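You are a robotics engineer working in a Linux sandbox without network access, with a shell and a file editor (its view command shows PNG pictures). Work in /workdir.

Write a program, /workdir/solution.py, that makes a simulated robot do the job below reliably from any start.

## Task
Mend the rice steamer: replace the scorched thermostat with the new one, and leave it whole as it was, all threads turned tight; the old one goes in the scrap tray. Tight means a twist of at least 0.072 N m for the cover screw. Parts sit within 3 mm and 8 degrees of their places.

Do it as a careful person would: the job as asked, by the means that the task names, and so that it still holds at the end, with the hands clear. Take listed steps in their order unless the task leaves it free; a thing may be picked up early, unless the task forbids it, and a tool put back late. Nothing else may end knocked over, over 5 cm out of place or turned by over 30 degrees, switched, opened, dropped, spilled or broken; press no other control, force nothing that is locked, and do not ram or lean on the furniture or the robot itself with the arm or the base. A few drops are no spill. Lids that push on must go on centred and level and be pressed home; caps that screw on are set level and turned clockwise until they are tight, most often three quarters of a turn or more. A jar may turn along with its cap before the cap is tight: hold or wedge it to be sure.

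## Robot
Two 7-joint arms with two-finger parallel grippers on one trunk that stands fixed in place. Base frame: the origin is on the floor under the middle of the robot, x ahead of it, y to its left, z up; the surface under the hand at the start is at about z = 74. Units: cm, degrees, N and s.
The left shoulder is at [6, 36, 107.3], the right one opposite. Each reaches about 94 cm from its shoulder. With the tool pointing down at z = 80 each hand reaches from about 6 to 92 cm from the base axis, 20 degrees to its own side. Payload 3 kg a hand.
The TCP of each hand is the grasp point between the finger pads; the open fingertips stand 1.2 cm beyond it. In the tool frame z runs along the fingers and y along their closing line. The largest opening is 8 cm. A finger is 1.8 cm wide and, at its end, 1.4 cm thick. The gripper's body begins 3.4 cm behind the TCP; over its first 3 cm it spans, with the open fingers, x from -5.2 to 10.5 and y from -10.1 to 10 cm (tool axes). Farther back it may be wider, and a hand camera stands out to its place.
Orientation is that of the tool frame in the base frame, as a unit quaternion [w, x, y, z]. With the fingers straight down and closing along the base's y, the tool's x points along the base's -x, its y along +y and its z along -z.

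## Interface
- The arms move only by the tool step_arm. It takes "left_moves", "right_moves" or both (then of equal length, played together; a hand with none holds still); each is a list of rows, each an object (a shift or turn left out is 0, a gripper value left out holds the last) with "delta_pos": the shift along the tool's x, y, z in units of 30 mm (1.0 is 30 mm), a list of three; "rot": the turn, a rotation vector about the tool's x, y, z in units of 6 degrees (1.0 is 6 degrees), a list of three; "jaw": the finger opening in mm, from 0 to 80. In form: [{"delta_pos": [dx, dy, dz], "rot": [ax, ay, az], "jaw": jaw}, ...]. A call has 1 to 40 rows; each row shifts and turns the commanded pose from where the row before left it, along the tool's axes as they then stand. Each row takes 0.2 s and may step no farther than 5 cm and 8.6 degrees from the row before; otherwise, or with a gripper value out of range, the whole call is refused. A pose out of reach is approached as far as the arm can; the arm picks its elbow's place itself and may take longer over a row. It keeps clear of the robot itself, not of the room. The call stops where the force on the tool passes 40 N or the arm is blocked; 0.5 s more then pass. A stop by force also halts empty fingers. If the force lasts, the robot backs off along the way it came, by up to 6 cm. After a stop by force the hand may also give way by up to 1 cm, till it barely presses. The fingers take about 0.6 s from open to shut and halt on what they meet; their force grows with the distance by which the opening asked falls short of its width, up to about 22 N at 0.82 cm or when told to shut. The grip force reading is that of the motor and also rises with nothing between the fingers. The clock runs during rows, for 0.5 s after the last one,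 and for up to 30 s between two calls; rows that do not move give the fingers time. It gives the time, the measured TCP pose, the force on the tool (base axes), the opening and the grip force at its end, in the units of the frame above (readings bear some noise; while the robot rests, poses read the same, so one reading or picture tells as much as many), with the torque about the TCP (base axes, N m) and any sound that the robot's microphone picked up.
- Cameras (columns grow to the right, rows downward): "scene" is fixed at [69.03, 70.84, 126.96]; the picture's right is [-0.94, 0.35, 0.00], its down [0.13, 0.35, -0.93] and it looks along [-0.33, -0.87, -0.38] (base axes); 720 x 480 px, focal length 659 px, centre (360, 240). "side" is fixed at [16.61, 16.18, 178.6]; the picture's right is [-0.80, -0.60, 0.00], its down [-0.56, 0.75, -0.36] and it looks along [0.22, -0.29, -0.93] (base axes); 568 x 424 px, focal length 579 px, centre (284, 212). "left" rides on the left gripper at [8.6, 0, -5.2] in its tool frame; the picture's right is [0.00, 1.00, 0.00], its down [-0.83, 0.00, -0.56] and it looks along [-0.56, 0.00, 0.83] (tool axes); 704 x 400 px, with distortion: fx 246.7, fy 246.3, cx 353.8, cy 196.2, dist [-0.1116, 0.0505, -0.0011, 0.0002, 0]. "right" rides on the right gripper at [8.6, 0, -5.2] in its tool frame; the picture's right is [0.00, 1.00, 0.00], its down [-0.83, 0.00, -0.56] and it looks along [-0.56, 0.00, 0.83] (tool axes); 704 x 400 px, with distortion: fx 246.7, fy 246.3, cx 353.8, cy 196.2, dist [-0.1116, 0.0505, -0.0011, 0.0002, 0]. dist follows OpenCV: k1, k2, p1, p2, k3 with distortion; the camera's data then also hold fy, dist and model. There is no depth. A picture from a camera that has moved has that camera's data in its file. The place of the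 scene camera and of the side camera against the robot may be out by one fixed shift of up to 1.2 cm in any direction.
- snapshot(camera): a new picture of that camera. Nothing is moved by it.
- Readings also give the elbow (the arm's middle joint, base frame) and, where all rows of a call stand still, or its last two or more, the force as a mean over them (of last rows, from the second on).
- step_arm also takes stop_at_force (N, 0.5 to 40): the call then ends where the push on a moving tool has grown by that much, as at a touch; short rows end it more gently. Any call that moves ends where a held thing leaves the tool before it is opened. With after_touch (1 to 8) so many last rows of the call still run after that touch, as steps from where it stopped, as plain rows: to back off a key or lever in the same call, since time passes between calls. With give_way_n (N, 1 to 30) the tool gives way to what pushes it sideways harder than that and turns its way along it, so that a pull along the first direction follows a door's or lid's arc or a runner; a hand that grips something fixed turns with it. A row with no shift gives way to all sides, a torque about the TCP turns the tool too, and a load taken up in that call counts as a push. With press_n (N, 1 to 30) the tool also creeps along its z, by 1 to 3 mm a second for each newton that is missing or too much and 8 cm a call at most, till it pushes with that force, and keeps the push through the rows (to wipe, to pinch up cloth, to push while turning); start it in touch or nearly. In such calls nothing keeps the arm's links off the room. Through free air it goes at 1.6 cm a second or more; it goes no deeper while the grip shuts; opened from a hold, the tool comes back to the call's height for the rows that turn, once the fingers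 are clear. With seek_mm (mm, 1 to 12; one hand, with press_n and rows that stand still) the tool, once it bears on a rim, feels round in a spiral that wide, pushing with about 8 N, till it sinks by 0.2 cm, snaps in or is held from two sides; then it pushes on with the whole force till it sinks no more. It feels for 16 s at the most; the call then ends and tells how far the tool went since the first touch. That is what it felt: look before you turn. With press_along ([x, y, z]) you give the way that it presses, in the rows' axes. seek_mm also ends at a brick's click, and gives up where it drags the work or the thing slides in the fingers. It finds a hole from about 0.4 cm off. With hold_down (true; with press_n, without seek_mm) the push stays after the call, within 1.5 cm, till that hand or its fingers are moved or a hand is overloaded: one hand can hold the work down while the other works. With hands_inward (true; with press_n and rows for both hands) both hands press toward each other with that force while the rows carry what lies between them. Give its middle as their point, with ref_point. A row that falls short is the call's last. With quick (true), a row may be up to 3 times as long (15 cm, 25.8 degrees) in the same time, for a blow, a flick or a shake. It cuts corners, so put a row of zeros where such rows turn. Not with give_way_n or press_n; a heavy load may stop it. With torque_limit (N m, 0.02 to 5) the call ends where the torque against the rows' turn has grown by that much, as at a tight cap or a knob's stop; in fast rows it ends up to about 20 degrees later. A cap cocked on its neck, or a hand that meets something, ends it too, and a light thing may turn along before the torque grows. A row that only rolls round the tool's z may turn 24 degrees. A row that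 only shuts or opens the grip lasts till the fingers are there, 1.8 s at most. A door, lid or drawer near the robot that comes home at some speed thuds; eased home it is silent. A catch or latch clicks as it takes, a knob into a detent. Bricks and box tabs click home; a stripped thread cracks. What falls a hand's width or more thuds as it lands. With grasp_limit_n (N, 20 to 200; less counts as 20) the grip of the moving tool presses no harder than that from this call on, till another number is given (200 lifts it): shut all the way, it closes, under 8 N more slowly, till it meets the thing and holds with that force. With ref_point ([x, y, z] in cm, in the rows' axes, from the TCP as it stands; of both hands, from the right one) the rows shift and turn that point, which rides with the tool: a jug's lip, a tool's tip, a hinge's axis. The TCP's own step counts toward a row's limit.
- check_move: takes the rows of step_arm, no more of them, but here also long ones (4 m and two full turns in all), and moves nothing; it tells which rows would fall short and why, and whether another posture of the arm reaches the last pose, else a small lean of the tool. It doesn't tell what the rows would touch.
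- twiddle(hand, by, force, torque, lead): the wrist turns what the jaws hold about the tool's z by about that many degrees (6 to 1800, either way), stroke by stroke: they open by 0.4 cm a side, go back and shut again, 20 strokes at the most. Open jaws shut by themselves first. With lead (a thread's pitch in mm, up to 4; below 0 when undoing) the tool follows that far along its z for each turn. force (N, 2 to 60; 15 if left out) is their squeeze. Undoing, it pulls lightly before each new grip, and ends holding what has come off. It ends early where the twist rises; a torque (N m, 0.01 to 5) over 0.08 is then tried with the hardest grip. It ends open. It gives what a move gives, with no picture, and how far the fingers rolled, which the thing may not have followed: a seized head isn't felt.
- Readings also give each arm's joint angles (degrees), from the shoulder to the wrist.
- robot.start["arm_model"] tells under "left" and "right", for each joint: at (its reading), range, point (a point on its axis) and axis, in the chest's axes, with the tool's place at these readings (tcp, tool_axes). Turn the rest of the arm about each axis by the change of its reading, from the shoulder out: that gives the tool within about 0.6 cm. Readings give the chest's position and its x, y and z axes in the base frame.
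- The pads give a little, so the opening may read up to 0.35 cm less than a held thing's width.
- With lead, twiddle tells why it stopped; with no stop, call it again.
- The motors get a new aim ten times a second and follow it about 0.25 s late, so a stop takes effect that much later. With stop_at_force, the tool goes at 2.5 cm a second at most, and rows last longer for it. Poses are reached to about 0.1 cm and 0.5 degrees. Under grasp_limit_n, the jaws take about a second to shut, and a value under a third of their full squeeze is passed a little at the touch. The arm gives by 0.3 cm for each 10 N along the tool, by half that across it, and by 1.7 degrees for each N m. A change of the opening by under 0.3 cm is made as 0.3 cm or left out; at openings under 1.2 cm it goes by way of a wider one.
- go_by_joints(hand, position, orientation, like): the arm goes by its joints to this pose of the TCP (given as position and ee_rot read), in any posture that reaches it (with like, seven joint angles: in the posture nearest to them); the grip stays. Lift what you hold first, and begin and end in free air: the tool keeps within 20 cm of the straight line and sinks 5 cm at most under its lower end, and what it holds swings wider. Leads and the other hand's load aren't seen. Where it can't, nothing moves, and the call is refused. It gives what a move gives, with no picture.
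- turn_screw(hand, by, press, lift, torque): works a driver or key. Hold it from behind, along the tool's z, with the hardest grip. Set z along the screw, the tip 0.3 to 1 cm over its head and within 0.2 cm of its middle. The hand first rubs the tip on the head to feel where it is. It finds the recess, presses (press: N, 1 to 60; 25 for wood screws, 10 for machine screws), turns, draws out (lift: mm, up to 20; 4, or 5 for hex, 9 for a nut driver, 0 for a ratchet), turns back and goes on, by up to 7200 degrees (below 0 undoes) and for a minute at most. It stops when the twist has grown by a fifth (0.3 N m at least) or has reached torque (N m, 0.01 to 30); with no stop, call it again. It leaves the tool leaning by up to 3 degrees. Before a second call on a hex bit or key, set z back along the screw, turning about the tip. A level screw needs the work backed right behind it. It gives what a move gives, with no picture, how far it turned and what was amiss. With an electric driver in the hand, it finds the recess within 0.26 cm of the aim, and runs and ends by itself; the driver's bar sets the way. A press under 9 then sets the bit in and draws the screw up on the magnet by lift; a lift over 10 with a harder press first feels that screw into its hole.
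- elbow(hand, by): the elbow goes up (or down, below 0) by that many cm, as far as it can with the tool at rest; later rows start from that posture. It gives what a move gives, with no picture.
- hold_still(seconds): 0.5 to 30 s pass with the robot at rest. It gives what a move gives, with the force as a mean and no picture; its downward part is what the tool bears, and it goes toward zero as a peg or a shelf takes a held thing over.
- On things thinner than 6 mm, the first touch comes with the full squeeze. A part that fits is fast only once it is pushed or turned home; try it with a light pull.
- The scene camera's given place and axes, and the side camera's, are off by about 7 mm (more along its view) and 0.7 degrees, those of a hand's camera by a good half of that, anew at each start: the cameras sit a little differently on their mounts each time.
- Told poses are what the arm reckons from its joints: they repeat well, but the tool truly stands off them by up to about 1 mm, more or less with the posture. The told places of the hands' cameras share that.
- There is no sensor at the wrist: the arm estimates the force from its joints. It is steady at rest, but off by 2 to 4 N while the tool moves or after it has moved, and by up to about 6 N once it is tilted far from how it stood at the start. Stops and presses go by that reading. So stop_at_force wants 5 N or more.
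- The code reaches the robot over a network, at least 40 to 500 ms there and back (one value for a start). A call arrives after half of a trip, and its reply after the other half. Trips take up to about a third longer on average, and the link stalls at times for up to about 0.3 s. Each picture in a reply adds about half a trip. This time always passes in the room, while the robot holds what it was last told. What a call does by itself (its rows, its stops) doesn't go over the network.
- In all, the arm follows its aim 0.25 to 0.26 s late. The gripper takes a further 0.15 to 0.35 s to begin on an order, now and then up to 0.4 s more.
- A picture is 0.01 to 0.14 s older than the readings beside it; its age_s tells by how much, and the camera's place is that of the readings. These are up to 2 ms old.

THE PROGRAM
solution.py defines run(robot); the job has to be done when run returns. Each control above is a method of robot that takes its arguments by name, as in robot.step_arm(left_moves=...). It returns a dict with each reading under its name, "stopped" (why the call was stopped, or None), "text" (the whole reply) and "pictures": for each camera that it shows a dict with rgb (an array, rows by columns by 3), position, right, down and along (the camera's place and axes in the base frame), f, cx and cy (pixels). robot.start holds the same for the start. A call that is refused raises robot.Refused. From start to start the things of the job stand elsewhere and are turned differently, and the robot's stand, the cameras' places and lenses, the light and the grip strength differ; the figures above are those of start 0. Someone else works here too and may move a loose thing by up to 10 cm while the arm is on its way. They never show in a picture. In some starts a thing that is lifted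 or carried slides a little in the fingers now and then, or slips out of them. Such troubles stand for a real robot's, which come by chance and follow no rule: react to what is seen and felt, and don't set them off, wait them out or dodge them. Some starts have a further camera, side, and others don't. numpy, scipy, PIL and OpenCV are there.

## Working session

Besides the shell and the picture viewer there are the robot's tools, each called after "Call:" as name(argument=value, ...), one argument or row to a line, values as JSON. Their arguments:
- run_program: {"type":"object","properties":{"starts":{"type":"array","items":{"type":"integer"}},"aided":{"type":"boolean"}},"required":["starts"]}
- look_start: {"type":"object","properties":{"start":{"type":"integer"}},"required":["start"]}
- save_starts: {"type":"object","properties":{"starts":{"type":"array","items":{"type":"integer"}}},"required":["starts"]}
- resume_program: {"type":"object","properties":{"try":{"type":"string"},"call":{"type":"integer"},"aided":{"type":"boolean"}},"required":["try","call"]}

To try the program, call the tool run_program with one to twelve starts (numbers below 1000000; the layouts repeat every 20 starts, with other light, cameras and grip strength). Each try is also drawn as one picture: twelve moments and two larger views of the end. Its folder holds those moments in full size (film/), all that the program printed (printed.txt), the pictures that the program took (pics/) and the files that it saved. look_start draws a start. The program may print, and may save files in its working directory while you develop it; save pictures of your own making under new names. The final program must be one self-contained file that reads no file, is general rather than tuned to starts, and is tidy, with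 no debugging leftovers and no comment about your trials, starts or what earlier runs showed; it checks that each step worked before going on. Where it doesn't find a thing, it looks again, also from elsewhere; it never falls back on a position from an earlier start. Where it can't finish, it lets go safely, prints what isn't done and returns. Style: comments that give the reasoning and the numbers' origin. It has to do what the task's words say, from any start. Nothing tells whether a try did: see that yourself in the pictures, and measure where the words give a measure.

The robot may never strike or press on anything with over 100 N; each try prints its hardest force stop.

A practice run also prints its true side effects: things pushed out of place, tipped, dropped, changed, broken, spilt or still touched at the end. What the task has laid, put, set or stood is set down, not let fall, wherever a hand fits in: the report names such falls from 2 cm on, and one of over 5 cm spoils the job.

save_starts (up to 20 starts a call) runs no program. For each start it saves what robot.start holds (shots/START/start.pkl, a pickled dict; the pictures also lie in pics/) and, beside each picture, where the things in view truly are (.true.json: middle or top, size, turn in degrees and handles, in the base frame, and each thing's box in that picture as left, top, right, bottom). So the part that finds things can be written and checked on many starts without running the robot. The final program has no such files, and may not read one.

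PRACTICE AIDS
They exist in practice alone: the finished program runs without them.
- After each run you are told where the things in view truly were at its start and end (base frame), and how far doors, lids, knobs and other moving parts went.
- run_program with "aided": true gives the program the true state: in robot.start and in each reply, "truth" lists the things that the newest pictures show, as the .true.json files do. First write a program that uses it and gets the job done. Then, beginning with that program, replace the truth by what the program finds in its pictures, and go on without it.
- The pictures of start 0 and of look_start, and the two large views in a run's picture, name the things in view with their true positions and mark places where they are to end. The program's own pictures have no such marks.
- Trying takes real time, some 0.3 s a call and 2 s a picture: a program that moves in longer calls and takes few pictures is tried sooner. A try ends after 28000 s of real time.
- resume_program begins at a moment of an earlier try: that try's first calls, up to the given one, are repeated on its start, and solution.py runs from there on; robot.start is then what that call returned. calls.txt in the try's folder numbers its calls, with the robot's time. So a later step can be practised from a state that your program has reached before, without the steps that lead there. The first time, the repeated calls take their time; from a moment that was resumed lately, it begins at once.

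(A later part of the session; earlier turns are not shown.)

```bash
cd /workdir && cat src/things.py src/arm.py
```

```text
# ---------------------------------------------------------------- the things
# Sizes were taken off pictures. Each thing has its own axes, with z up as it rests.
def rounded(half_x, half_y, corner, heights):
    return np.vstack([drum(corner, heights, x * (half_x - corner), y * (half_y - corner), 16)
                      for x in (-1, 1) for y in (-1, 1)])


def barrel(stations, radii, squareness=2.0):
    """A body along x whose cross-section is a circle, or a rounded square."""
    a = np.arange(32) * np.pi / 16
    section = np.column_stack([np.cos(a), np.sin(a)])
    section /= norm(section, squareness, axis=1, keepdims=True)
    return np.vstack([np.column_stack([np.full(32, x), r * section]) for x, r in zip(stations, radii)])


# Open steamer: origin in the middle of its rim, the lever's pivot post toward -x. The pieces are
# the rim, the heating plate, the screw posts with their holes, and the guide pins.
RIM = 14.6
SCREWS = np.array([[0.0, 7.6, 0.0], [0.0, -7.6, 0.0]])
STEAMER = [Piece(drum(8.78, 0.0, sides=96), DARK),
           Piece(drum(9.22, 0.0, sides=96), -DARK, False, 0.3),
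           Piece(drum(6.62, -4.1, sides=96), -DARK, False, 0.3),
           *(Piece(drum(0.65, 0.0, x, y), -DARK, False, 3.0) for x, y, _ in SCREWS),
           *(Piece(drum(0.22, 0.0, x, y), DARK, False, 2.0) for x, y, _ in SCREWS),
           *(Piece(drum(0.5, -0.05, -s, s), -DARK, False, 2.0) for s in (5.4, -5.4))]

# Cover: origin in the middle of its top face. Disc, knob, vent slots and feet.
KNOB = 1.5
COVER = [Piece(drum(9.2, (0.0, -0.3), sides=96), DARK),
         Piece(drum(2.05, (0.0, KNOB)), UNSEEN, True),
         *(Piece(block((3.0, 4.9), (0.0,), (0.0,)) @ turn("z", a), STREAK) for a in range(0, 360, 15)),
         *(Piece(drum((0.8, 0.78), (0.0, 1.32), s * x, s * y), DARK, True, 0.5)
           for x, y in ((-7.2, 2.02), (-6.22, -4.2)) for s in (1, -1))]

# Lever: origin in the middle of its underside, the hole for the thermostat's stem toward +x.
LEVER = [Piece(rounded(4.71, 0.9, 0.4, (0.0, 0.23)), YELLOW),
         Piece(block((-2.25, 1.4), (-0.27, 0.27), (0.2, 1.2)), UNSEEN, True),
         *(Piece(drum(0.26, 0.1, x), -YELLOW, False, 2.0) for x in (-3.68, 3.3))]

# Thermostats and spring: origin in the middle of the underside. The new thermostat mirrors what
# is round it, but for its flat top, which is greyer than wood, and its green collar.
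STEM = Piece(drum(0.28, (2.2, 3.9)), UNSEEN, True)
NEW = [Piece(drum(1.9, 1.8), -1.3 * YELLOW, False, 0.5), Piece(drum(0.97, (1.8, 2.1)), LEAF, True), STEM]
OLD = [Piece(drum(1.9, (0.8, 1.8)), DARK), Piece(drum(0.97, (1.8, 2.1)), GREEN, True, 0.5), STEM]
SPRING = [Piece(drum(1.2, (0.0, 1.2)), UNSEEN)]

# Driver: origin at the tip, which points along +x. Butt, grip, collar, shaft and blackened tip.
DRIVER = [Piece(barrel((-9.49, -9.29, -9.01, -8.56), (0.4, 1.09, 1.47, 1.6), 2.65), YELLOW, True),
          Piece(barrel((-8.56, -7.3, -6.34, -5.4), (1.6, 1.62, 1.54, 1.25), 2.65), DARK, True),
          Piece(barrel((-5.4, -4.48, -4.35), (1.25, 1.3, 1.23), 2.65), YELLOW, True),
          Piece(barrel((-4.35, -1.52), (0.27, 0.27)), UNSEEN, True),
          Piece(barrel((-1.52, -0.38, 0.0), (0.27, 0.27, 0.08)), DARK, True, 2.0)]

# The scrap tray, and the two battens that keep the cover's captive screws off the board.
TRAY = [Piece(rounded(6.5, 5.5, 1.2, (0.0, 2.8)), -GREEN)]
BATTENS = [Piece(block((-5.5, 5.5), (y - 0.45, y + 0.45), (0.0, 0.9)), 2 * DARK) for y in (-5.5, 5.5)]

# What a hand must keep clear of, in the steamer's axes: its body, switch panel and handles.
BULK = [drum(9.3, 1.8), block((-11.4, -8.0), (-3.6, 3.6), (0.0,)), block((-2.8, 2.8), (-11.3, 11.3), (-9.0,))]

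# A grip: the tool's pose in the thing's axes, the steps in which it may be turned about the
# thing's z, the opening on the way in, the thing's width, and the opening to ask for.
# Fingertips reach 1.2 cm past the TCP; the heights keep them just off what lies below.
Grip = namedtuple("Grip", "tool step jaw width ask", defaults=(0.0,))
ROUND = 15
BY_KNOB = Grip(pose((0, 0, 1.4), DOWN), ROUND, 5.6, 3.93)
BY_RIB = Grip(pose((-0.2, 0, 1.55), DOWN), 180, 1.6, 0.53)
BY_COILS = Grip(pose((0, 0, 1.37), DOWN), ROUND, 3.2, 2.36, 1.9)
BY_BODY = Grip(pose((0, 0, 2.2), DOWN), ROUND, 4.8, 3.68)
BY_SHAFT = Grip(pose((-1.85, 0, 0.44), turn("x", 180)), 360, 2.6, 0.53)
BY_HANDLE = Grip(pose((-7.4, 0, 0), turn("x", -90) @ turn("y", 90)), 360, 5.0, 3.1)


class Thing:
    """Something on the board, and the pose T in which it was last seen.

    period: the turn after which it looks the same. sure: the share of its outline that must lie
    on edges for it to count as found. rest: how it lies on the board. seat: its pose in the
    steamer."""

    def __init__(self, name, shape, period, sure, grip=None, rest=pose(), seat=None):
        self.name, self.shape, self.period, self.sure = name, shape, period, sure
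        self.grip, self.rest, self.seat = grip, rest, seat
        self.T = None

    @property
    def p(self):
        return self.T[:3, 3]

    @property
    def cloud(self):
        return np.vstack([piece.cloud for piece in self.shape])


# ---------------------------------------------------------------- moving
SAFE = 22.0  # TCP height at which fingers and small loads pass over the steamer
HIGH = 27.0  # the same with the driver hanging from the hand
STILL = [{}, {}]  # the arm follows 0.25 s late and creeps a little longer


class Arm:
    def __init__(self, robot, side):
        self.robot, self.side, self.reply = robot, side, robot.start
        model = robot.start["arm_model"][side]
        self.wrist_range = np.array(model["range"][6], float) + [12, -12]
        self.wrist_sense = np.sign(np.dot(model["axis"][6], model["tool_axes"][2]))
        self.shoulder = np.array(model["point"][0][:2])
        self.floor = 75.2  # the table at about 74 and the board on it; a touch refines this
        self.seat = inv(self.T) @ self.lens_pose(robot.start["pictures"][side])
        self.mount = np.zeros(6)
        self.load = self.hold = self.held_by = None  # the held thing, its pose in the tool, the grip

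    def read(self, name):
        return np.array(self.reply[f"{self.side}_{name}"], float)

    @property
    def T(self):
        R = Rotation.from_quat(np.roll(self.read("ee_rot"), -1)).as_matrix()
        return pose(self.read("position") - self.floor * UP, R)

    @property
    def p(self):
        return self.T[:3, 3]

    @property
    def yaw(self):
        return heading(-self.T[:3, 0])

    @property
    def gap(self):
        return float(self.read("opening"))

    def lens_pose(self, picture):
        axes = np.column_stack([picture[k] for k in ("right", "down", "along")])
        return pose(picture["position"] - self.floor * UP, axes)

    def look(self):
        picture = self.robot.snapshot(camera=self.side)["pictures"][self.side]
        return View(picture, self.lens_pose(picture) @ inv(self.seat), self.seat, self.mount, self.gap)

    def roll_room(self, target=None):
        """How far the wrist can roll about the tool's z, here or over a target: (least, most)."""
        room = np.sort((self.wrist_range - self.read("joint angles")[6]) * self.wrist_sense)
        if target is not None:
            room -= heading(target[:2] - self.shoulder) - heading(self.p[:2] - self.shoulder)
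        return room.tolist()

    @staticmethod
    def roll_rows(angle, pace=22.0):
        n = int(abs(angle) / pace) + 1
        return [{"rot": [0, 0, angle / n / 6]} for _ in range(n)]

    @staticmethod
    def line_rows(A, B, pace=4.0):
        shift, spin = B[:3, 3] - A[:3, 3], rotvec(A[:3, :3].T @ B[:3, :3])
        n = int(max(norm(shift) / pace, norm(spin) / 8.0)) + 1
        return [{"delta_pos": (shift @ A[:3, :3] @ rotmat(spin * k / n) / n / 3).tolist(),
                 "rot": (spin / n / 6).tolist()} for k in range(n)]

    def play(self, rows, **options):
        """Runs the rows, and returns why they were stopped, if they were."""
        for i in range(0, len(rows), 40):
            self.reply = self.robot.step_arm(**{self.side + "_moves": rows[i:i + 40]}, **options)
            if self.load and self.gap < self.held_by.width - 0.3:
                raise Mishap(f"the {self.unload().name} slipped out of the fingers")
            if self.reply["stopped"]:
                break
        return self.reply["stopped"]

    def go(self, rows, goal, **options):
        stopped = self.play(rows + STILL, **options)
        if stopped and "blocked" in stopped:  # an elbow that has swung out can meet a wall
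            self.reply = self.robot.elbow(hand=self.side, by=30.0)
        if stopped or not near(self.T, goal, 0.8, 4.0):
            raise Mishap(f"the {self.side} hand was stopped on its way")

    def move(self, goal, pace=4.0, **options):
        self.go(self.line_rows(self.T, goal, pace), goal, **options)

    def settle(self, goal, tries=2):
        """Takes out the millimetre by which a move misses its end."""
        for _ in range(tries):
            if not near(self.T, goal, 0.04, 0.35):
                self.move(goal)

    def travel(self, goal, jaw=None, height=SAFE):
        """Up, round by the way for which the wrist has room, across and down."""
        start, end = self.T, goal[:3, 3]
        rel = start[:3, :3].T @ goal[:3, :3]
        roll = heading([rel[0, 0] + rel[1, 1], rel[1, 0] - rel[0, 1]])
        least, most = self.roll_room(end)
        roll = min((roll, roll - 360, roll + 360), key=lambda r: max(least - r, r - most, 0) + abs(r) / 1e3)
        if abs(roll) < 20 and norm((end - self.p)[:2]) < 2.0:
            height = max(self.p[2], end[2])
        top, over = (raised(T, max(height - T[2, 3], 0)) for T in (start, goal))
        rows = self.line_rows(start, top)
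        if abs(roll) >= 20:
            rows += self.roll_rows(roll)
            top = top @ pose(R=turn("z", roll))
        rows += self.line_rows(top, over) + self.line_rows(over, goal)
        if jaw is not None:
            rows[0]["jaw"] = 10.0 * jaw
        self.go(rows, goal)

    def park(self):
        """Out to the arm's own side. Nearer to the trunk, the elbow would meet the wall behind."""
        goal = pose((50, 44 if self.side == "left" else -36, 28), down(self.yaw))
        if not near(self.T, goal, 2.0, 5.0):
            self.travel(goal, height=HIGH)

    def touch(self, goal, pace=0.2):
        """Creeps toward the goal. True if it met something on the way. The force reading can
        stop a move in free air, so a touch must come twice in the same place."""
        for _ in range(6):
            before = self.p
            if not self.play(self.line_rows(self.T, goal, pace) + STILL, stop_at_force=5.0):
                return False
            if norm(self.p - before) < 0.15:
                break
        return True

    def jaws(self, width):
        self.play([{"jaw": 10.0 * width}, {}])

    def close(self, grip):
        """A thing that sits in a recess cannot yield to the fingers: they meet it softly, and the
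        hand then follows the way it was pushed. (Openings under 1.2 cm cannot be crept up on.)"""
        before = self.T
        if grip.width > 1.2:
            self.jaws(grip.width + 0.1)
        self.jaws(grip.ask)
        self.play(self.line_rows(before, self.T))

    def grasp(self, thing, grip, goal):
        """Goes in along the fingers to the goal, and takes hold."""
        start = self.T
        try:
            self.move(goal @ pose(-2.5 * UP), stop_at_force=12.0)
            self.settle(goal @ pose(-2.5 * UP), 1)
            self.move(goal, 0.5, stop_at_force=8.0)
            self.settle(goal, 1)
            self.close(grip)
            if abs(self.gap - grip.width) > 0.25:
                raise Mishap(f"the fingers did not close on the {thing.name}")
        except Mishap:
            self.jaws(grip.jaw)
            self.move(start, 2.0)
            raise
        # The pads centre the thing between them; along the other axes any miss stays.
        miss = carry(inv(self.T), goal[:3, 3]) * [1, 0, 1]
        self.load, self.hold, self.held_by = thing, pose(miss) @ inv(goal) @ thing.T, grip

    def unload(self):
        thing, self.load = self.load, None
        thing.T = self.T @ self.hold
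        return thing

    def release(self, back):
        """Opens and draws back along the fingers."""
        self.unload()
        self.jaws(self.held_by.jaw)
        self.move(self.T @ pose(-back * UP), 2.0)
```

```bash
cd /workdir && sed -n 1,330p src/job.py
```

```text
# ---------------------------------------------------------------- the job
HOVER = 5.5  # from this far above a grip the camera sees the whole thing, past the fingers
SLANT = turn("y", 25) @ DOWN  # with the hand like this its camera looks almost straight down
LEVEL = (1, 1, 0, 0, 0, 5)  # how a thing on a known level may differ from where it was expected
SLIP = (0.4, 0.1, 0.4, 1, 8, 2)  # how a thing may shift between the pads: mostly along them

# The driver changes hands above the steamer, slanted so that both wrists lean to their own side.
MEETING = pose((45, 0, 31), turn("x", 45) @ down(90)) @ inv(BY_SHAFT.tool)

# The lowest corners of the gripper's body, wrist and camera, in the tool frame.
HAND = np.vstack([block((-3.2, 3.2), np.linspace(-10.1, 10.1, 9), (-3.4,)), drum(5.3, -5.0, sides=12),
                  block((7.0, 10.5), (-2.5, 2.5), (-3.4,))])

# Shifts and turns of the tool with which a part feels for its seat. The fits leave about 1 mm of
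# play, and the part's place in the fingers is least certain along the tool's x.
FEELERS = [nudge(np.array([x, y, 0, 0, 0, yaw])) for x, y, yaw in (
    (0, 0, 0), (0.14, 0, 0), (-0.14, 0, 0), (0, 0.14, 0), (0, -0.14, 0), (0.28, 0, 0), (-0.28, 0, 0),
    (0, 0, 0.8), (0, 0, -0.8))]


# The height over the cover at which the driver's tip sits in a screw that is home, or free.
HOME, FREE = 0.08, 0.52


class Screw:
    """One of the cover's captive screws, and what the driver has felt of it."""

    def __init__(self, place):
        self.place, self.level, self.strokes = place, HOME, 0
        self.shift = np.zeros(3)  # from where its cross is seen to where it was found

    @property
    def press(self):
        return 8.0 if self.level < 0.35 else 6.0  # once free, it wobbles


class Stuck(Mishap):
    """The cover is still held fast."""


def persist(step, *args):
    """Every step starts from what the hands hold and see, so it can simply be begun again."""
    for _ in range(3):
        try:
            return step(*args)
        except Mishap as mishap:
            print(f"Trying again: {mishap}.")
    return step(*args)


def lean(axis):
    return np.degrees(np.arccos(min(abs(axis[2]), 1.0)))


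class Job:
    def __init__(self, robot):
        self.left, self.right = Arm(robot, "left"), Arm(robot, "right")
        self.steamer = Thing("steamer", STEAMER, 180, 0.55)
        self.cover = Thing("cover", COVER, 180, 0.45, BY_KNOB, pose(1.3 * UP), pose(0.3 * UP))
        self.lever = Thing("lever", LEVER, 360, 0.55, BY_RIB, seat=pose((-3.3, 0, -1.6)))
        self.spring = Thing("spring", SPRING, ROUND, 0.5, BY_COILS, seat=pose(-2.8 * UP))
        self.old = Thing("old thermostat", OLD, ROUND, 0.4, BY_BODY, pose(0.4 * UP), pose(-4.6 * UP))
        self.new = Thing("new thermostat", NEW, ROUND, 0.55, BY_BODY, seat=pose(-4.6 * UP))
        self.driver = Thing("screwdriver", DRIVER, 360, 0.5, BY_SHAFT, pose(0.75 * UP, turn("y", 7)))
        self.tray = Thing("scrap tray", TRAY, 180, 0.45)
        self.battens = Thing("cover rest", BATTENS, 180, 0.65)
        self.screws = [Screw(place) for place in SCREWS]
        self.site = None  # the spot on the board under the steamer's middle
        self.driver_place = None  # where the driver was taken from

    # ------------------------------------------------------------ finding things
    def spot(self, arm, thing, radius):
        """One picture: is the thing where it was last seen, or within the radius of there?"""
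        view = arm.look()
        if arm.load:
            view.hide(arm.load.shape, view.tool @ arm.hold)
        give = np.multiply(LEVEL, [1, 1, 1, 1, 1, thing.period != ROUND])
        if thing is self.cover:
            give = (1, 1, 0.7, 3, 3, 5)  # it may lie half off its rest
        T, support = refit(view, thing.shape, thing.T, give, thing.sure)
        if support < 0.85:
            # With pins in its holes the lever looks the same either way round.
            half = min(thing.period // 2, 90 if self.inside(thing) else 180)
            yaws = [0] if thing.period == ROUND else range(-half, half, 5)
            fits = (fit([view], thing.shape, guess, give)[:2] for guess in search(view, thing.shape, thing.T, radius, yaws))
            other, better = max(fits, key=lambda result: result[1])
            if better > support + 0.05:
                T, support = other, better
        if support >= thing.sure:
            thing.T = T
        return support >= thing.sure

    def find(self, arm, thing, radius=13.0):
        """Looks from where the hand is and then, if need be, from other places."""
        if self.spot(arm, thing, radius):
            return
        for shift in ((6, 0), (9, -9), (9, 9), (15, 0)):
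            arm.travel(pose(at(thing.p[:2] + shift, 28), SLANT), height=HIGH)
            if self.spot(arm, thing, radius + 5):
                return
        raise Trouble(f"the {thing.name} cannot be found")

    def hover(self, arm, thing, plan):
        """Goes over plan(), a tool pose that depends on where the thing is, until a look from
        there agrees. Things may have been moved while the hand was on its way."""
        self.make_way(arm)
        for _ in range(4):
            over = raised(plan(), HOVER)
            arm.travel(over)
            self.find(arm, thing)
            if near(over, raised(plan(), HOVER), 1.0, 20.0):
                if not near(arm.T, over, 1.0, 20.0):
                    arm.travel(over)
                return plan()
        raise Mishap(f"the {thing.name} is not seen twice in the same place")

    def inside(self, thing):
        return thing.seat is not None and self.steamer.T is not None and norm((thing.p - self.steamer.p)[:2]) < 9.0

    def resting(self, thing):
        """The thing's pose once it has come to rest below where it was last seen."""
        base = pose((RIM + thing.seat[2, 3]) * UP) if self.inside(thing) else thing.rest
        return pose(at(thing.p, 0), turn("z", heading(thing.T[:3, 0]))) @ base

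    # ------------------------------------------------------------ finding room
    def make_way(self, arm):
        (self.left if arm is self.right else self.right).park()

    def room(self, points, but):
        """The least distance from the points to anything that stands on the board, but one."""
        clouds = [carry(self.steamer.T, cloud) for cloud in BULK]
        clouds += [carry(thing.T, thing.cloud) for thing in (self.cover, self.lever, self.new, self.driver, self.tray)
                   if thing is not but and thing.T is not None and thing.p[2] < 5.0]
        # The leaflet stands behind the board's far edge and leans away from it.
        gaps = [np.min(self.site[0] + 15.0 + 0.45 * points[:, 2] - points[:, 0])]
        for cloud in clouds:
            hull, top = cv2.convexHull(cloud[:, :2].astype(np.float32)), cloud[:, 2].max()
            gaps += [max(-cv2.pointPolygonTest(hull, (x, y), True), z - top) for x, y, z in points]
        return min(gaps)

    def roomiest(self, goals, thing):
        """Of these tool poses, the least turned one that leaves the hand 1.5 cm all round."""
        reach = thing.grip.jaw / 2 + 1.4
        hand = np.vstack([HAND, block((-0.9, 0.9), (-reach, reach), (1.2,))])
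        return max(goals, key=lambda T: min(self.room(carry(T, hand), thing), 1.5) - abs(heading(-T[:3, 0])) / 200)

    def free_spot(self, arm):
        """The tool pose that puts the load on the emptiest part of the arm's half of the board."""
        side = 1 if arm is self.left else -1
        points = np.vstack([HAND, carry(arm.hold, arm.load.cloud[::8])])
        goals = [pose(self.site + (x, side * y, 0)) @ arm.load.rest @ inv(arm.hold)
                 for x in range(-11, 8, 2) for y in range(16, 33, 2)]
        return max(goals, key=lambda T: min(self.room(carry(T, points), arm.load), 3.0) + abs(T[1, 3] - self.site[1]) / 10)

    # ------------------------------------------------------------ taking and putting
    def pick(self, arm, thing):
        if arm.load is thing:
            return
        self.make_way(arm)
        arm.jaws(thing.grip.jaw)
        thing.T = self.resting(thing)
        goal = self.hover(arm, thing, lambda: self.roomiest(
            [T @ thing.grip.tool for T in spins(thing.T, thing.grip.step)], thing))
        self.lift(arm, thing, goal)

    def lift(self, arm, thing, goal):
        """Grips the thing and eases it up. A cover that is still screwed on would lift the steamer."""
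        arm.grasp(thing, thing.grip, goal)
        start, force = arm.T, arm.read("wrist_force")[2]
        arm.play(arm.line_rows(start, raised(start, 0.8), 0.3) + STILL)
        # Two rough gauges of the pull: the arm's own estimate, and its sag of 0.03 cm a newton.
        pull = (force - arm.read("wrist_force")[2] + (start[2, 3] + 0.8 - arm.p[2]) / 0.03) / 2
        if thing is self.cover and pull > 4.0:
            arm.move(start, 0.3)
            arm.release(HOVER)
            raise Stuck("the cover does not come free")
        arm.move(raised(start, 3.0), 1.0)

    def set_down(self, arm, goal):
        """Lowers the load by touch, from 2.5 cm up: one that has swung in the fingers hangs low."""
        self.make_way(arm)
        arm.travel(raised(goal, 2.5))
        for _ in range(3):
            if not arm.touch(raised(goal, -1.5)):
                raise Mishap(f"there is nothing under the {arm.load.name}")
            if arm.p[2] < goal[2, 3] + 0.4:
                break
        thing = arm.load
        arm.release(HOVER)
        thing.T = self.resting(thing)

    def set_aside(self, arm):
        """Puts the load down on the board, from where it can be gripped afresh."""
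        if arm.load is self.cover:
            goal = self.roomiest([T @ self.cover.rest @ inv(arm.hold) for T in spins(self.battens.T, 180)], self.cover)
        elif arm.load is self.driver:
            goal = self.driver_place @ inv(arm.hold)
        else:
            goal = self.free_spot(arm)
        self.set_down(arm, goal)

    def check_hold(self, arm, doubt):
        """Looks how the load sits in the fingers. Changes under `doubt` are the fit's own noise."""
        view, thing = arm.look(), arm.load
        T, support = refit(view, moved(thing.shape, arm.hold), view.tool, SLIP)
        hold = inv(view.tool) @ T @ arm.hold
        if support < 0.45 or lean(hold[:3, 2]) > 5.0:
            self.set_aside(arm)
            raise Mishap(f"the {thing.name} has swung in the fingers")
        if np.abs(carry(hold, thing.cloud) - carry(arm.hold, thing.cloud)).max() > doubt:
            arm.hold = hold

    def seat_goal(self, thing, hold):
        return self.roomiest([T @ inv(hold) for T in spins(self.steamer.T @ thing.seat, thing.period)], thing)

    def feel_in(self, arm):
        """Lowers the load into its seat. On a pin or a rim it stands 0.7 cm high or more; it goes
        slowly, because each hard touch there would tilt it in the fingers."""
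        seat = self.seat_goal(arm.load, arm.hold)
        arm.move(raised(seat, 2.5))
        for feeler in FEELERS:
            goal = seat @ feeler
            arm.move(raised(goal, 1.3), 0.5)
            arm.settle(raised(goal, 1.3))
            if arm.touch(raised(goal, -0.5), 0.08) and arm.p[2] < goal[2, 3] + 0.35:
                return True
        return False

    def seat(self, arm):
        thing = arm.load
        if not self.feel_in(arm):
            self.set_aside(arm)
            raise Mishap(f"the {thing.name} does not go into its seat")
        arm.release(HOVER)
        view, placed = arm.look(), self.resting(thing)
        thing.T, support, _ = fit([view], thing.shape, placed, (0.3, 0.3, 0, 0, 0, 2))
        if support < 0.3 or not near(thing.T, placed, 0.35, 4.0):
            raise Mishap(f"the {thing.name} has not stayed in its seat")

    # ------------------------------------------------------------ the driver
    def hand_over(self, giver, taker, grip):
        """The driver lies flat but must be held from behind, so it goes by way of both hands."""
        giver.travel(MEETING @ inv(giver.hold), height=HIGH)
        taker.travel(MEETING @ grip.tool @ pose(-7.5 * UP), grip.jaw, HIGH)
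        T, support = refit(taker.look(), moved(DRIVER, giver.hold), giver.T, SLIP)
        if support < 0.5:
            taker.park()
            if giver is self.right:
                self.set_aside(giver)
            raise Mishap("the screwdriver is not seen in the other hand")
        self.driver.T = T @ giver.hold
        taker.grasp(self.driver, grip, self.driver.T @ grip.tool)
        giver.release(8.0)
        giver.park()

    def fetch_driver(self):
        if self.left.load is self.driver:
            return
        self.pick(self.right, self.driver)
        if self.driver_place is None:
            self.driver_place = self.driver.T
        self.hand_over(self.right, self.left, BY_HANDLE)

    def return_driver(self):
        if self.left.load is self.driver:
            self.hand_over(self.left, self.right, BY_SHAFT)
        self.pick(self.right, self.driver)
        self.set_aside(self.right)
        self.find(self.right, self.driver)
        if not near(self.driver.T, self.driver_place, 2.0, 15.0):
            raise Mishap("the screwdriver has rolled off its place")
        self.driver_place = None

    def over_screw(self, point, tip, height):
        """The upright tool pose that sets the tip this high over a point of the cover."""
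        return raised(pose(carry(self.cover.T, point), down(self.left.yaw)) @ pose(-tip), height)

    def gauge_driver(self, place):
        """Measures the driver in the left hand. Its black tip shows only against the light
        board, and how far it sticks out is felt on the cover, next to the screw."""
        left = self.left
        left.travel(pose(self.site + (-3, 14, HIGH), DOWN), height=HIGH)
        view = left.look()
        T, support = refit(view, moved(DRIVER, left.hold), view.tool, (0.4, 0.1, 0.4, 1, 8, 0))
        left.hold = inv(view.tool) @ T @ left.hold
        if support < 0.5 or lean(left.hold[:3, 0]) > 6.0:
            self.return_driver()
            raise Mishap("the screwdriver sits askew in the fingers")
        self.find(left, self.cover)
        self.cover.T = self.resting(self.cover)
        left.travel(self.over_screw(0.8 * place, left.hold[:3, 3], 1.5), height=HIGH)
        if not left.touch(raised(left.T, -2.5)):
            raise Mishap("the screwdriver's tip did not meet the cover")
        left.hold[2, 3] = left.p[2] - self.cover.p[2]
        left.hold = inv(view.tool) @ fit([view], DRIVER, view.tool @ left.hold, (0, 0.3, 0.3, 0, 3, 3))[0]
        left.move(self.over_screw(0.8 * place, left.hold[:3, 3], 1.3))
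        left.move(self.over_screw(place, left.hold[:3, 3], 1.3))

    def set_tip(self, screw, shift):
        """Presses the tip on the screw, aiming by one picture of both the driver and the cover:
        the one settles in the fingers and the other creeps with the steamer. Returns the tip."""
        left, view = self.left, self.left.look()
        T, held, _ = fit([view], DRIVER, view.tool @ left.hold, (0, 0.1, 0.1, 0, 1, 1), 5.0)
        view.hide(DRIVER, T)
        cover, seen = refit(view, COVER, self.cover.T, LEVEL)
        if min(held, seen) < 0.4:
            left.move(raised(left.T, 2.0))
            raise Mishap("the screwdriver or the cover has shifted")
        self.cover.T, tip = cover, carry(inv(view.tool), T[:3, 3])
        goal = self.over_screw(screw.place + shift, tip, screw.level + 0.55)
        left.move(goal)
        left.settle(goal, 1)
        left.play([{}] + STILL, press_n=screw.press)
        return tip

    def level(self, screw, tip):
        """The pressed tip's height over the cover."""
        level = carry(self.left.T, tip)[2] - self.cover.p[2]
        if level < 0.05 and screw.level > 0.25:
            self.left.move(raised(self.left.T, 2.0))
            raise Mishap("the tip has slid off the screw")
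        return level

    def enter(self, screw):
        """Finds the mouth of the cross, where the tip stands 0.1 cm over its level. The mouth is
        0.2 cm in radius and the aim may be out by as much. A tip that misses stands on the head,
        0.3 cm over its level, and is tried again all round."""
        for shift in (screw.shift, *drum(0.2, 0.0, sides=6)[[0, 3, 1, 4, 2, 5]]):
```

```bash
cd /workdir && sed -n 331,800p src/job.py; cat dev/hooks.py
```

```text
            tip = self.set_tip(screw, shift)
            if self.level(screw, tip) < screw.level + 0.2:
                screw.shift = (screw.shift + shift) / 2
                return tip
            self.left.move(raised(self.left.T, 0.7))
        return self.set_tip(screw, screw.shift)

    def stroke(self, screw, sense, limit):
        """Three quarters of a turn; sense 1 tightens. The wrist winds back by whole quarters, so
        that the tip meets the cross in step, and the first quarter is slow, to let it drop in.
        The driver can swing between the pads, so the hand first moves over till it is upright.
        Returns the tip, and whether the twist passed the limit."""
        left = self.left
        back = 90.0 * ((abs(left.roll_room()[sense < 0]) + 5.0) // 90.0)
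        left.play(left.roll_rows(-sense * back) + STILL)
        tip = self.enter(screw)
        rest = min(abs(left.roll_room()[sense > 0]), 273.0) - 90.0
        rows = [{"delta_pos": [tip[0] / 6, 0, 0]}] * 2
        rows += left.roll_rows(sense * 90.0, 9.1) + left.roll_rows(sense * rest, 17.0)
        tip[0] = 0.0
        stopped = left.play(rows, press_n=screw.press, torque_limit=limit, ref_point=tip.tolist())
        # A stroke lifts the head by 0.06 cm; much more means that the tip has ridden out.
        screw.level = min(self.level(screw, tip), screw.level + 0.1)
        return tip, stopped

    def draw_out(self, sense):
        """Eases the tip off the flanks, where it would cling, and lifts it by 1 cm."""
        self.left.play(self.left.roll_rows(-sense * 3.0) + [{}, {"delta_pos": [0, 0, -1 / 3]}])

    def begin_screw(self, screw, sense):
        self.fetch_driver()
        self.gauge_driver(screw.place)
        screw.shift = np.zeros(3)
        self.left.play(self.left.roll_rows(self.left.roll_room()[sense < 0]))

    def undo(self, screw, strokes=9):
        """The thread is under six turns long, or eight strokes; the ninth is to spare."""
        self.begin_screw(screw, -1)
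        for _ in range(14):
            self.stroke(screw, -1, 0.45)
            self.draw_out(-1)
            screw.strokes += 1
            if screw.strokes >= strokes and screw.level > FREE - 0.14:
                break

    def twist(self, **pressing):
        """The twist reading after a small step clockwise."""
        self.left.play(self.left.roll_rows(6.0) + STILL, **pressing)
        return self.left.read("torque")[2]

    def feels_tight(self, tip):
        """Turns on in small steps till the twist reads 0.4 N m, and draws out. That is short of
        the 0.7 at which the steamer turns along. The reading strays by up to 0.35 with the
        posture, so the last steps are repeated in the air: the difference must be twice 0.072."""
        left, gap, twists = self.left, self.left.gap, [0.0] * 3
        for _ in range(15):
            twists = twists[1:] + [self.twist(press_n=8.0, ref_point=tip.tolist())]
            # A weak grip gives first: the square handle then begins to prise the fingers open.
            prised, risen = left.gap > gap + 0.08, np.mean(twists) > 0.4
            if prised or risen or left.roll_room()[1] < 0:
                break
        self.draw_out(1)
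        if prised or not risen:
            return prised
        left.play(left.roll_rows(-15.0))
        return np.mean(twists) - np.mean([self.twist() for _ in range(3)]) > 2 * 0.072

    def tighten(self, screw):
        self.begin_screw(screw, 1)
        for _ in range(16):
            tip, stopped = self.stroke(screw, 1, 0.35)
            if not stopped:
                self.draw_out(1)
            elif self.feels_tight(tip):
                if screw.level < HOME + 0.17:
                    return
                self.undo(screw, screw.strokes + 3)
                raise Mishap("a screw binds before it is home")
        raise Mishap("a screw does not come tight")

    # ------------------------------------------------------------ the steps
    def find_steamer(self):
        self.left.park()
        self.right.travel(pose((43, -6, 35), SLANT), height=HIGH)
        self.cover.T = pose((52, 5, RIM + 0.3))  # the search starts in the middle of the hands' reach
        self.find(self.right, self.cover, 25.0)

    def calibrate(self, arm):
        """Feels the height of the cover's knob, then finds how the hand's camera truly sits: only
        the right mount makes views of the cover from all sides agree."""
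        self.make_way(arm)
        arm.jaws(0.0)
        knob = RIM + 0.3 + KNOB + 1.1  # the fingertips reach 1.2 past the TCP, and give a little
        goal = self.hover(arm, self.cover, lambda: pose(at(self.cover.p, knob), DOWN))
        if not arm.touch(raised(goal, -3.0)):
            raise Mishap("the fingers did not meet the cover's knob")
        arm.floor += arm.p[2] - knob
        sign, views = 1 if arm is self.right else -1, []
        for yaw, z, aside in ((0, 22, 0), (0, 28, -9), (90, 28, 8), (90, 22, 0), (180, 22, 0), (180, 28, 9)):
            arm.travel(pose(at(self.cover.p, z), down(sign * yaw)) @ pose((0, sign * aside, 0)), 8.0)
            views.append(arm.look())
        T = pose(at(self.cover.p, RIM + 0.3), turn("z", heading(self.cover.T[:3, 0])))
        T = fit(views, COVER[:1], T, (1, 1, 0, 0, 0, 0), 12.0, [0.5] * 6)[0]
        T, support, mount = fit(views, COVER, T, (1, 1, 0, 0, 0, 3), 4.0, [0.5] * 6)
        arm.travel(pose(at(self.cover.p, HIGH), DOWN))
        if support < 0.6:
            raise Mishap("the views of the cover do not agree")
        self.cover.T, self.steamer.T, arm.mount = T, T @ inv(self.cover.seat), mount

    def survey(self, arm, *things):
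        """Finds the things on the arm's own half of the board."""
        self.site = at(self.steamer.p, 0)
        half = self.site + (-3, 20 if arm is self.left else -20, 0)
        arm.travel(pose(half + (6, 0, 28), SLANT))
        for thing in things:
            thing.T = pose(half) @ thing.rest
            self.find(arm, thing, 20.0)

    def take_off_cover(self):
        try:
            self.pick(self.left, self.cover)
        except Stuck:
            for screw in self.screws:
                persist(self.undo, screw, screw.strokes + 3)
            persist(self.return_driver)
            raise
        if self.cover.p[2] > RIM:
            self.steamer.T = self.resting(self.cover) @ inv(self.cover.seat)
        self.set_aside(self.left)
        self.find(self.left, self.cover)
        for thing in (self.lever, self.old):
            thing.T = self.steamer.T @ thing.seat

    def take_out_lever(self):
        self.pick(self.right, self.lever)
        self.set_aside(self.right)
        self.find(self.right, self.lever)

    def take_out_spring(self):
        """The spring is too fine to see, but sits round the thermostat's collar. It would roll
        off the board, so the left hand keeps it."""
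        left, spring = self.left, self.spring
        self.make_way(left)
        left.jaws(BY_COILS.jaw)
        goal = self.hover(left, self.steamer, lambda: self.seat_goal(spring, inv(BY_COILS.tool)))
        spring.T = goal @ inv(BY_COILS.tool)
        self.lift(left, spring, goal)

    def scrap_old(self):
        right, old = self.right, self.old
        self.pick(right, old)
        goal = self.hover(right, self.tray, lambda: self.roomiest(
            [T @ inv(right.hold) for T in spins(self.tray.T @ old.rest, ROUND)], old))
        self.set_down(right, goal)
        self.find(right, old)
        if norm((old.p - self.tray.p)[:2]) > 3.5:
            raise Mishap("the old thermostat is not in the tray")

    def put_in(self, thing):
        right = self.right
        self.pick(right, thing)
        self.hover(right, self.steamer, lambda: self.seat_goal(thing, right.hold))
        if thing is self.lever:
            self.check_hold(right, 0.3)
        self.seat(right)

    def put_back_spring(self):
        left, spring = self.left, self.spring
        if left.load is not spring:
            self.take_out_spring()
        self.hover(left, self.steamer, lambda: self.seat_goal(spring, left.hold))
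        self.feel_in(left)
        left.release(3.0)
        # A second pinch, across the first, centres it round the collar and shows that it stands.
        spring.T = self.steamer.T @ spring.seat
        goal = spring.T @ pose(R=turn("z", -90)) @ BY_COILS.tool
        left.travel(raised(goal, HOVER))
        left.grasp(spring, BY_COILS, goal)
        left.release(HOVER)

    def put_back_cover(self):
        """The cover hides the steamer from the hand that carries it, so that is measured first."""
        left, cover = self.left, self.cover
        if left.load is not cover:
            self.hover(left, self.steamer, lambda: self.steamer.T @ cover.seat @ BY_KNOB.tool)
            self.pick(left, cover)
        left.travel(raised(self.seat_goal(cover, left.hold), HOVER))
        self.check_hold(left, 0.0)
        self.seat(left)
        for screw in self.screws:
            screw.level = FREE

    def clear_hands(self):
        """Puts down whatever is still held, and takes both hands away."""
        for arm in (self.left, self.right):
            try:
                if arm.load is self.driver:
                    self.return_driver()
                elif arm.load:
                    self.set_aside(arm)
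                arm.park()
            except (Trouble, arm.robot.Refused) as trouble:
                print(f"The {arm.side} hand is not clear: {trouble}.")


def run(robot):
    job = Job(robot)
    steps = [("find the steamer", job.find_steamer),
             ("gauge the left camera", job.calibrate, job.left),
             ("find the cover's rest", job.survey, job.left, job.battens),
             ("gauge the right camera", job.calibrate, job.right),
             ("find the tool and the parts", job.survey, job.right, job.driver, job.tray, job.new),
             ("undo the first screw", job.undo, job.screws[0]),
             ("undo the second screw", job.undo, job.screws[1]),
             ("lay the screwdriver down", job.return_driver),
             ("take off the cover", job.take_off_cover),
             ("take out the lever", job.take_out_lever),
             ("take out the spring", job.take_out_spring),
             ("put the old thermostat in the tray", job.scrap_old),
             ("seat the new thermostat", job.put_in, job.new),
             ("put back the spring", job.put_back_spring),
             ("put back the lever", job.put_in, job.lever),
             ("put back the cover", job.put_back_cover),
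             ("tighten the first screw", job.tighten, job.screws[0]),
             ("tighten the second screw", job.tighten, job.screws[1]),
             ("put back the screwdriver", job.return_driver)]
    try:
        while steps:
            persist(*steps[0][1:])
            steps.pop(0)
        print("The steamer is mended.")
    except (Trouble, robot.Refused) as trouble:
        print(f"Stopped: {trouble}. Not done: {'; '.join(step[0] for step in steps)}.")
    job.clear_hands()


# ======== development hooks: logging only ========
import pickle, sys, time, traceback, builtins
np.set_printoptions(precision=2, suppress=True, linewidth=250)
_log = open('log.txt', 'w'); _S = {'t': 0, 'n': 0, 'truth': {}, 'tag': '', 'job': None, 'elbow': 99}
def L(*a):
    builtins.print('%5.0f' % _S['t'], *a, file=_log); _log.flush()
def print(*a):
    L('PRINT', *a); builtins.print(*a)
KEYS = {'steamer': 'upturned', 'cover': 'bottom cover', 'lever': 'lever', 'spring': 'spring', 'old thermostat': 'scorched', 'new thermostat': 'new th', 'screwdriver': 'driver', 'scrap tray': 'scrap tray'}
def _note(r):
    if 'time_s' in r: _S['t'] = r['time_s']
    _S['now'] = [t for t in r.get('truth') or [] if 'centre' in t]
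def _tr(key): return [t for t in _S.get('now', []) if key in t['name']]
def _show(*keys): return ' ; '.join('%s %s y%s t%s' % (k[:6], t['centre'], t['yaw'], t['tilt']) for k in keys for t in _tr(k))
def _P(T): return '%s y%.1f l%.1f' % (T[:3, 3], heading(T[:3, 0]), lean(T[:3, 2]))
def _who():
    return '/'.join([f.name for f in traceback.extract_stack()[:-2] if not f.name.startswith(('_', '<')) and f.name not in ('persist', 'run', 'go', 'play', 'look', 'refit')][-3:])
_play = Arm.play
def _play2(self, rows, **o):
    try: return _play(self, rows, **o)
    finally:
        r = self.reply; _note(r); e = self.read('elbow')[0]; _S['elbow'] = min(_S['elbow'], e)
        keys = [KEYS[self.load.name]] if self.load and self.load.name != 'screwdriver' else ['screw'] if 'press_n' in o else []
        L('   ', self.side[0], _who(), 'n%d' % len(rows), self.p, 'y%.1f' % self.yaw, 'F', self.read('wrist_force'), 'Tz', self.read('torque')[2], 'gap', self.gap, 'J7', self.read('joint angles')[6], 'E%s' % np.round(self.read('elbow')).astype(int), ('LEANT ' + r['text'].split('leant')[1][:40].replace('\n', ' ')) if 'leant' in r['text'] else '', _show(*keys), ('STOP ' + r['stopped'][8:16] + r['stopped'].split(':', 1)[-1][:70]) if r['stopped'] else '', 'SOUND ' + str([v for k, v in r.items() if 'sound' in k or 'heard' in k]) if any('sound' in k or 'heard' in k for k in r) else '')
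Arm.play = _play2
def _look(self):
    r = self.robot.snapshot(camera=self.side); _note(r); picture = r['pictures'][self.side]
    v = View(picture, self.lens_pose(picture) @ inv(self.seat), self.seat, self.mount, self.gap)
    _S['n'] += 1; pic = dict(picture); pic['png'] = cv2.imencode('.png', pic.pop('rgb'))[1]; job = _S['job']
    tag = 'v%03d_%s_%s_%s' % (_S['n'], self.side[0], _S['tag'], _who().split('/')[-1])
    pickle.dump({'pic': pic, 'side': self.side, 'tool': v.tool, 'seat': self.seat, 'mount': self.mount, 'gap': self.gap, 'floor': self.floor, 'hold': self.hold, 'load': self.load and self.load.name, 'truth': r.get('truth'),
                 'things': {k: t.T for k, t in vars(job).items() if isinstance(t, Thing)}}, open(tag + '.pkl', 'wb'))
    L('   LOOK', tag, 'drift %.3f' % norm(v.tool[:3, 3] - self.p))
    return v
Arm.look = _look
_fit = fit
def fit(views, shape, T, give, *a):
    out = _fit(views, shape, T, give, *a); w = _who()
    if 'spot' not in w: L('   FIT', w, _P(out[0]), 'q %.2f' % out[1], 'd', (inv(T) @ out[0])[:3, 3], rotvec((inv(T) @ out[0])[:3, :3]), out[2] if len(views) > 1 else '')
    else: _S.setdefault('qs', []).append(round(float(out[1]), 2))
    return out
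_spot = Job.spot
def _spot2(self, arm, thing, radius):
    T0 = thing.T; _S['qs'] = []; t = time.process_time(); ok = _spot(self, arm, thing, radius)
    L('  SPOT' if ok else '  MISS', thing.name, _P(thing.T), 'moved %.2f' % norm(thing.p - T0[:3, 3]), _S['qs'], '%.1fs' % (time.process_time() - t), _show(KEYS.get(thing.name, '?')))
    return ok
Job.spot = _spot2
_aim = Job.set_tip
def _aim2(self, screw, shift):
    tip = _aim(self, screw, shift); L('  AIM tip', tip, 'screw', carry(self.cover.T, screw.place), 'shift', shift[:2], 'cover yaw %.1f' % heading(self.cover.T[:3, 0])); return tip
Job.set_tip = _aim2
_depth = Job.level
def _depth2(self, screw, tip):
    d = _depth(self, screw, tip); L('  ENTER' if 'enter' in _who() else '  DEPTH', 'was %.2f now %.2f' % (screw.level, d)); return d
Job.level = _depth2
_persist = persist
def persist(step, *args):
    _S['job'] = step.__self__; _S['tag'] = step.__name__.replace('_', '-')
    L('STEP', step.__name__, [getattr(a, 'name', getattr(a, 'side', getattr(a, 'place', a))) for a in args], 'floors', step.__self__.left.floor, step.__self__.right.floor)
    return _persist(step, *args)
_run = run
def run(robot):
    _note(robot.start)
    try: _run(robot)
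    except Exception:
        L(traceback.format_exc()); builtins.print(traceback.format_exc()[-900:])
    L('END elbow', _S['elbow'])
```

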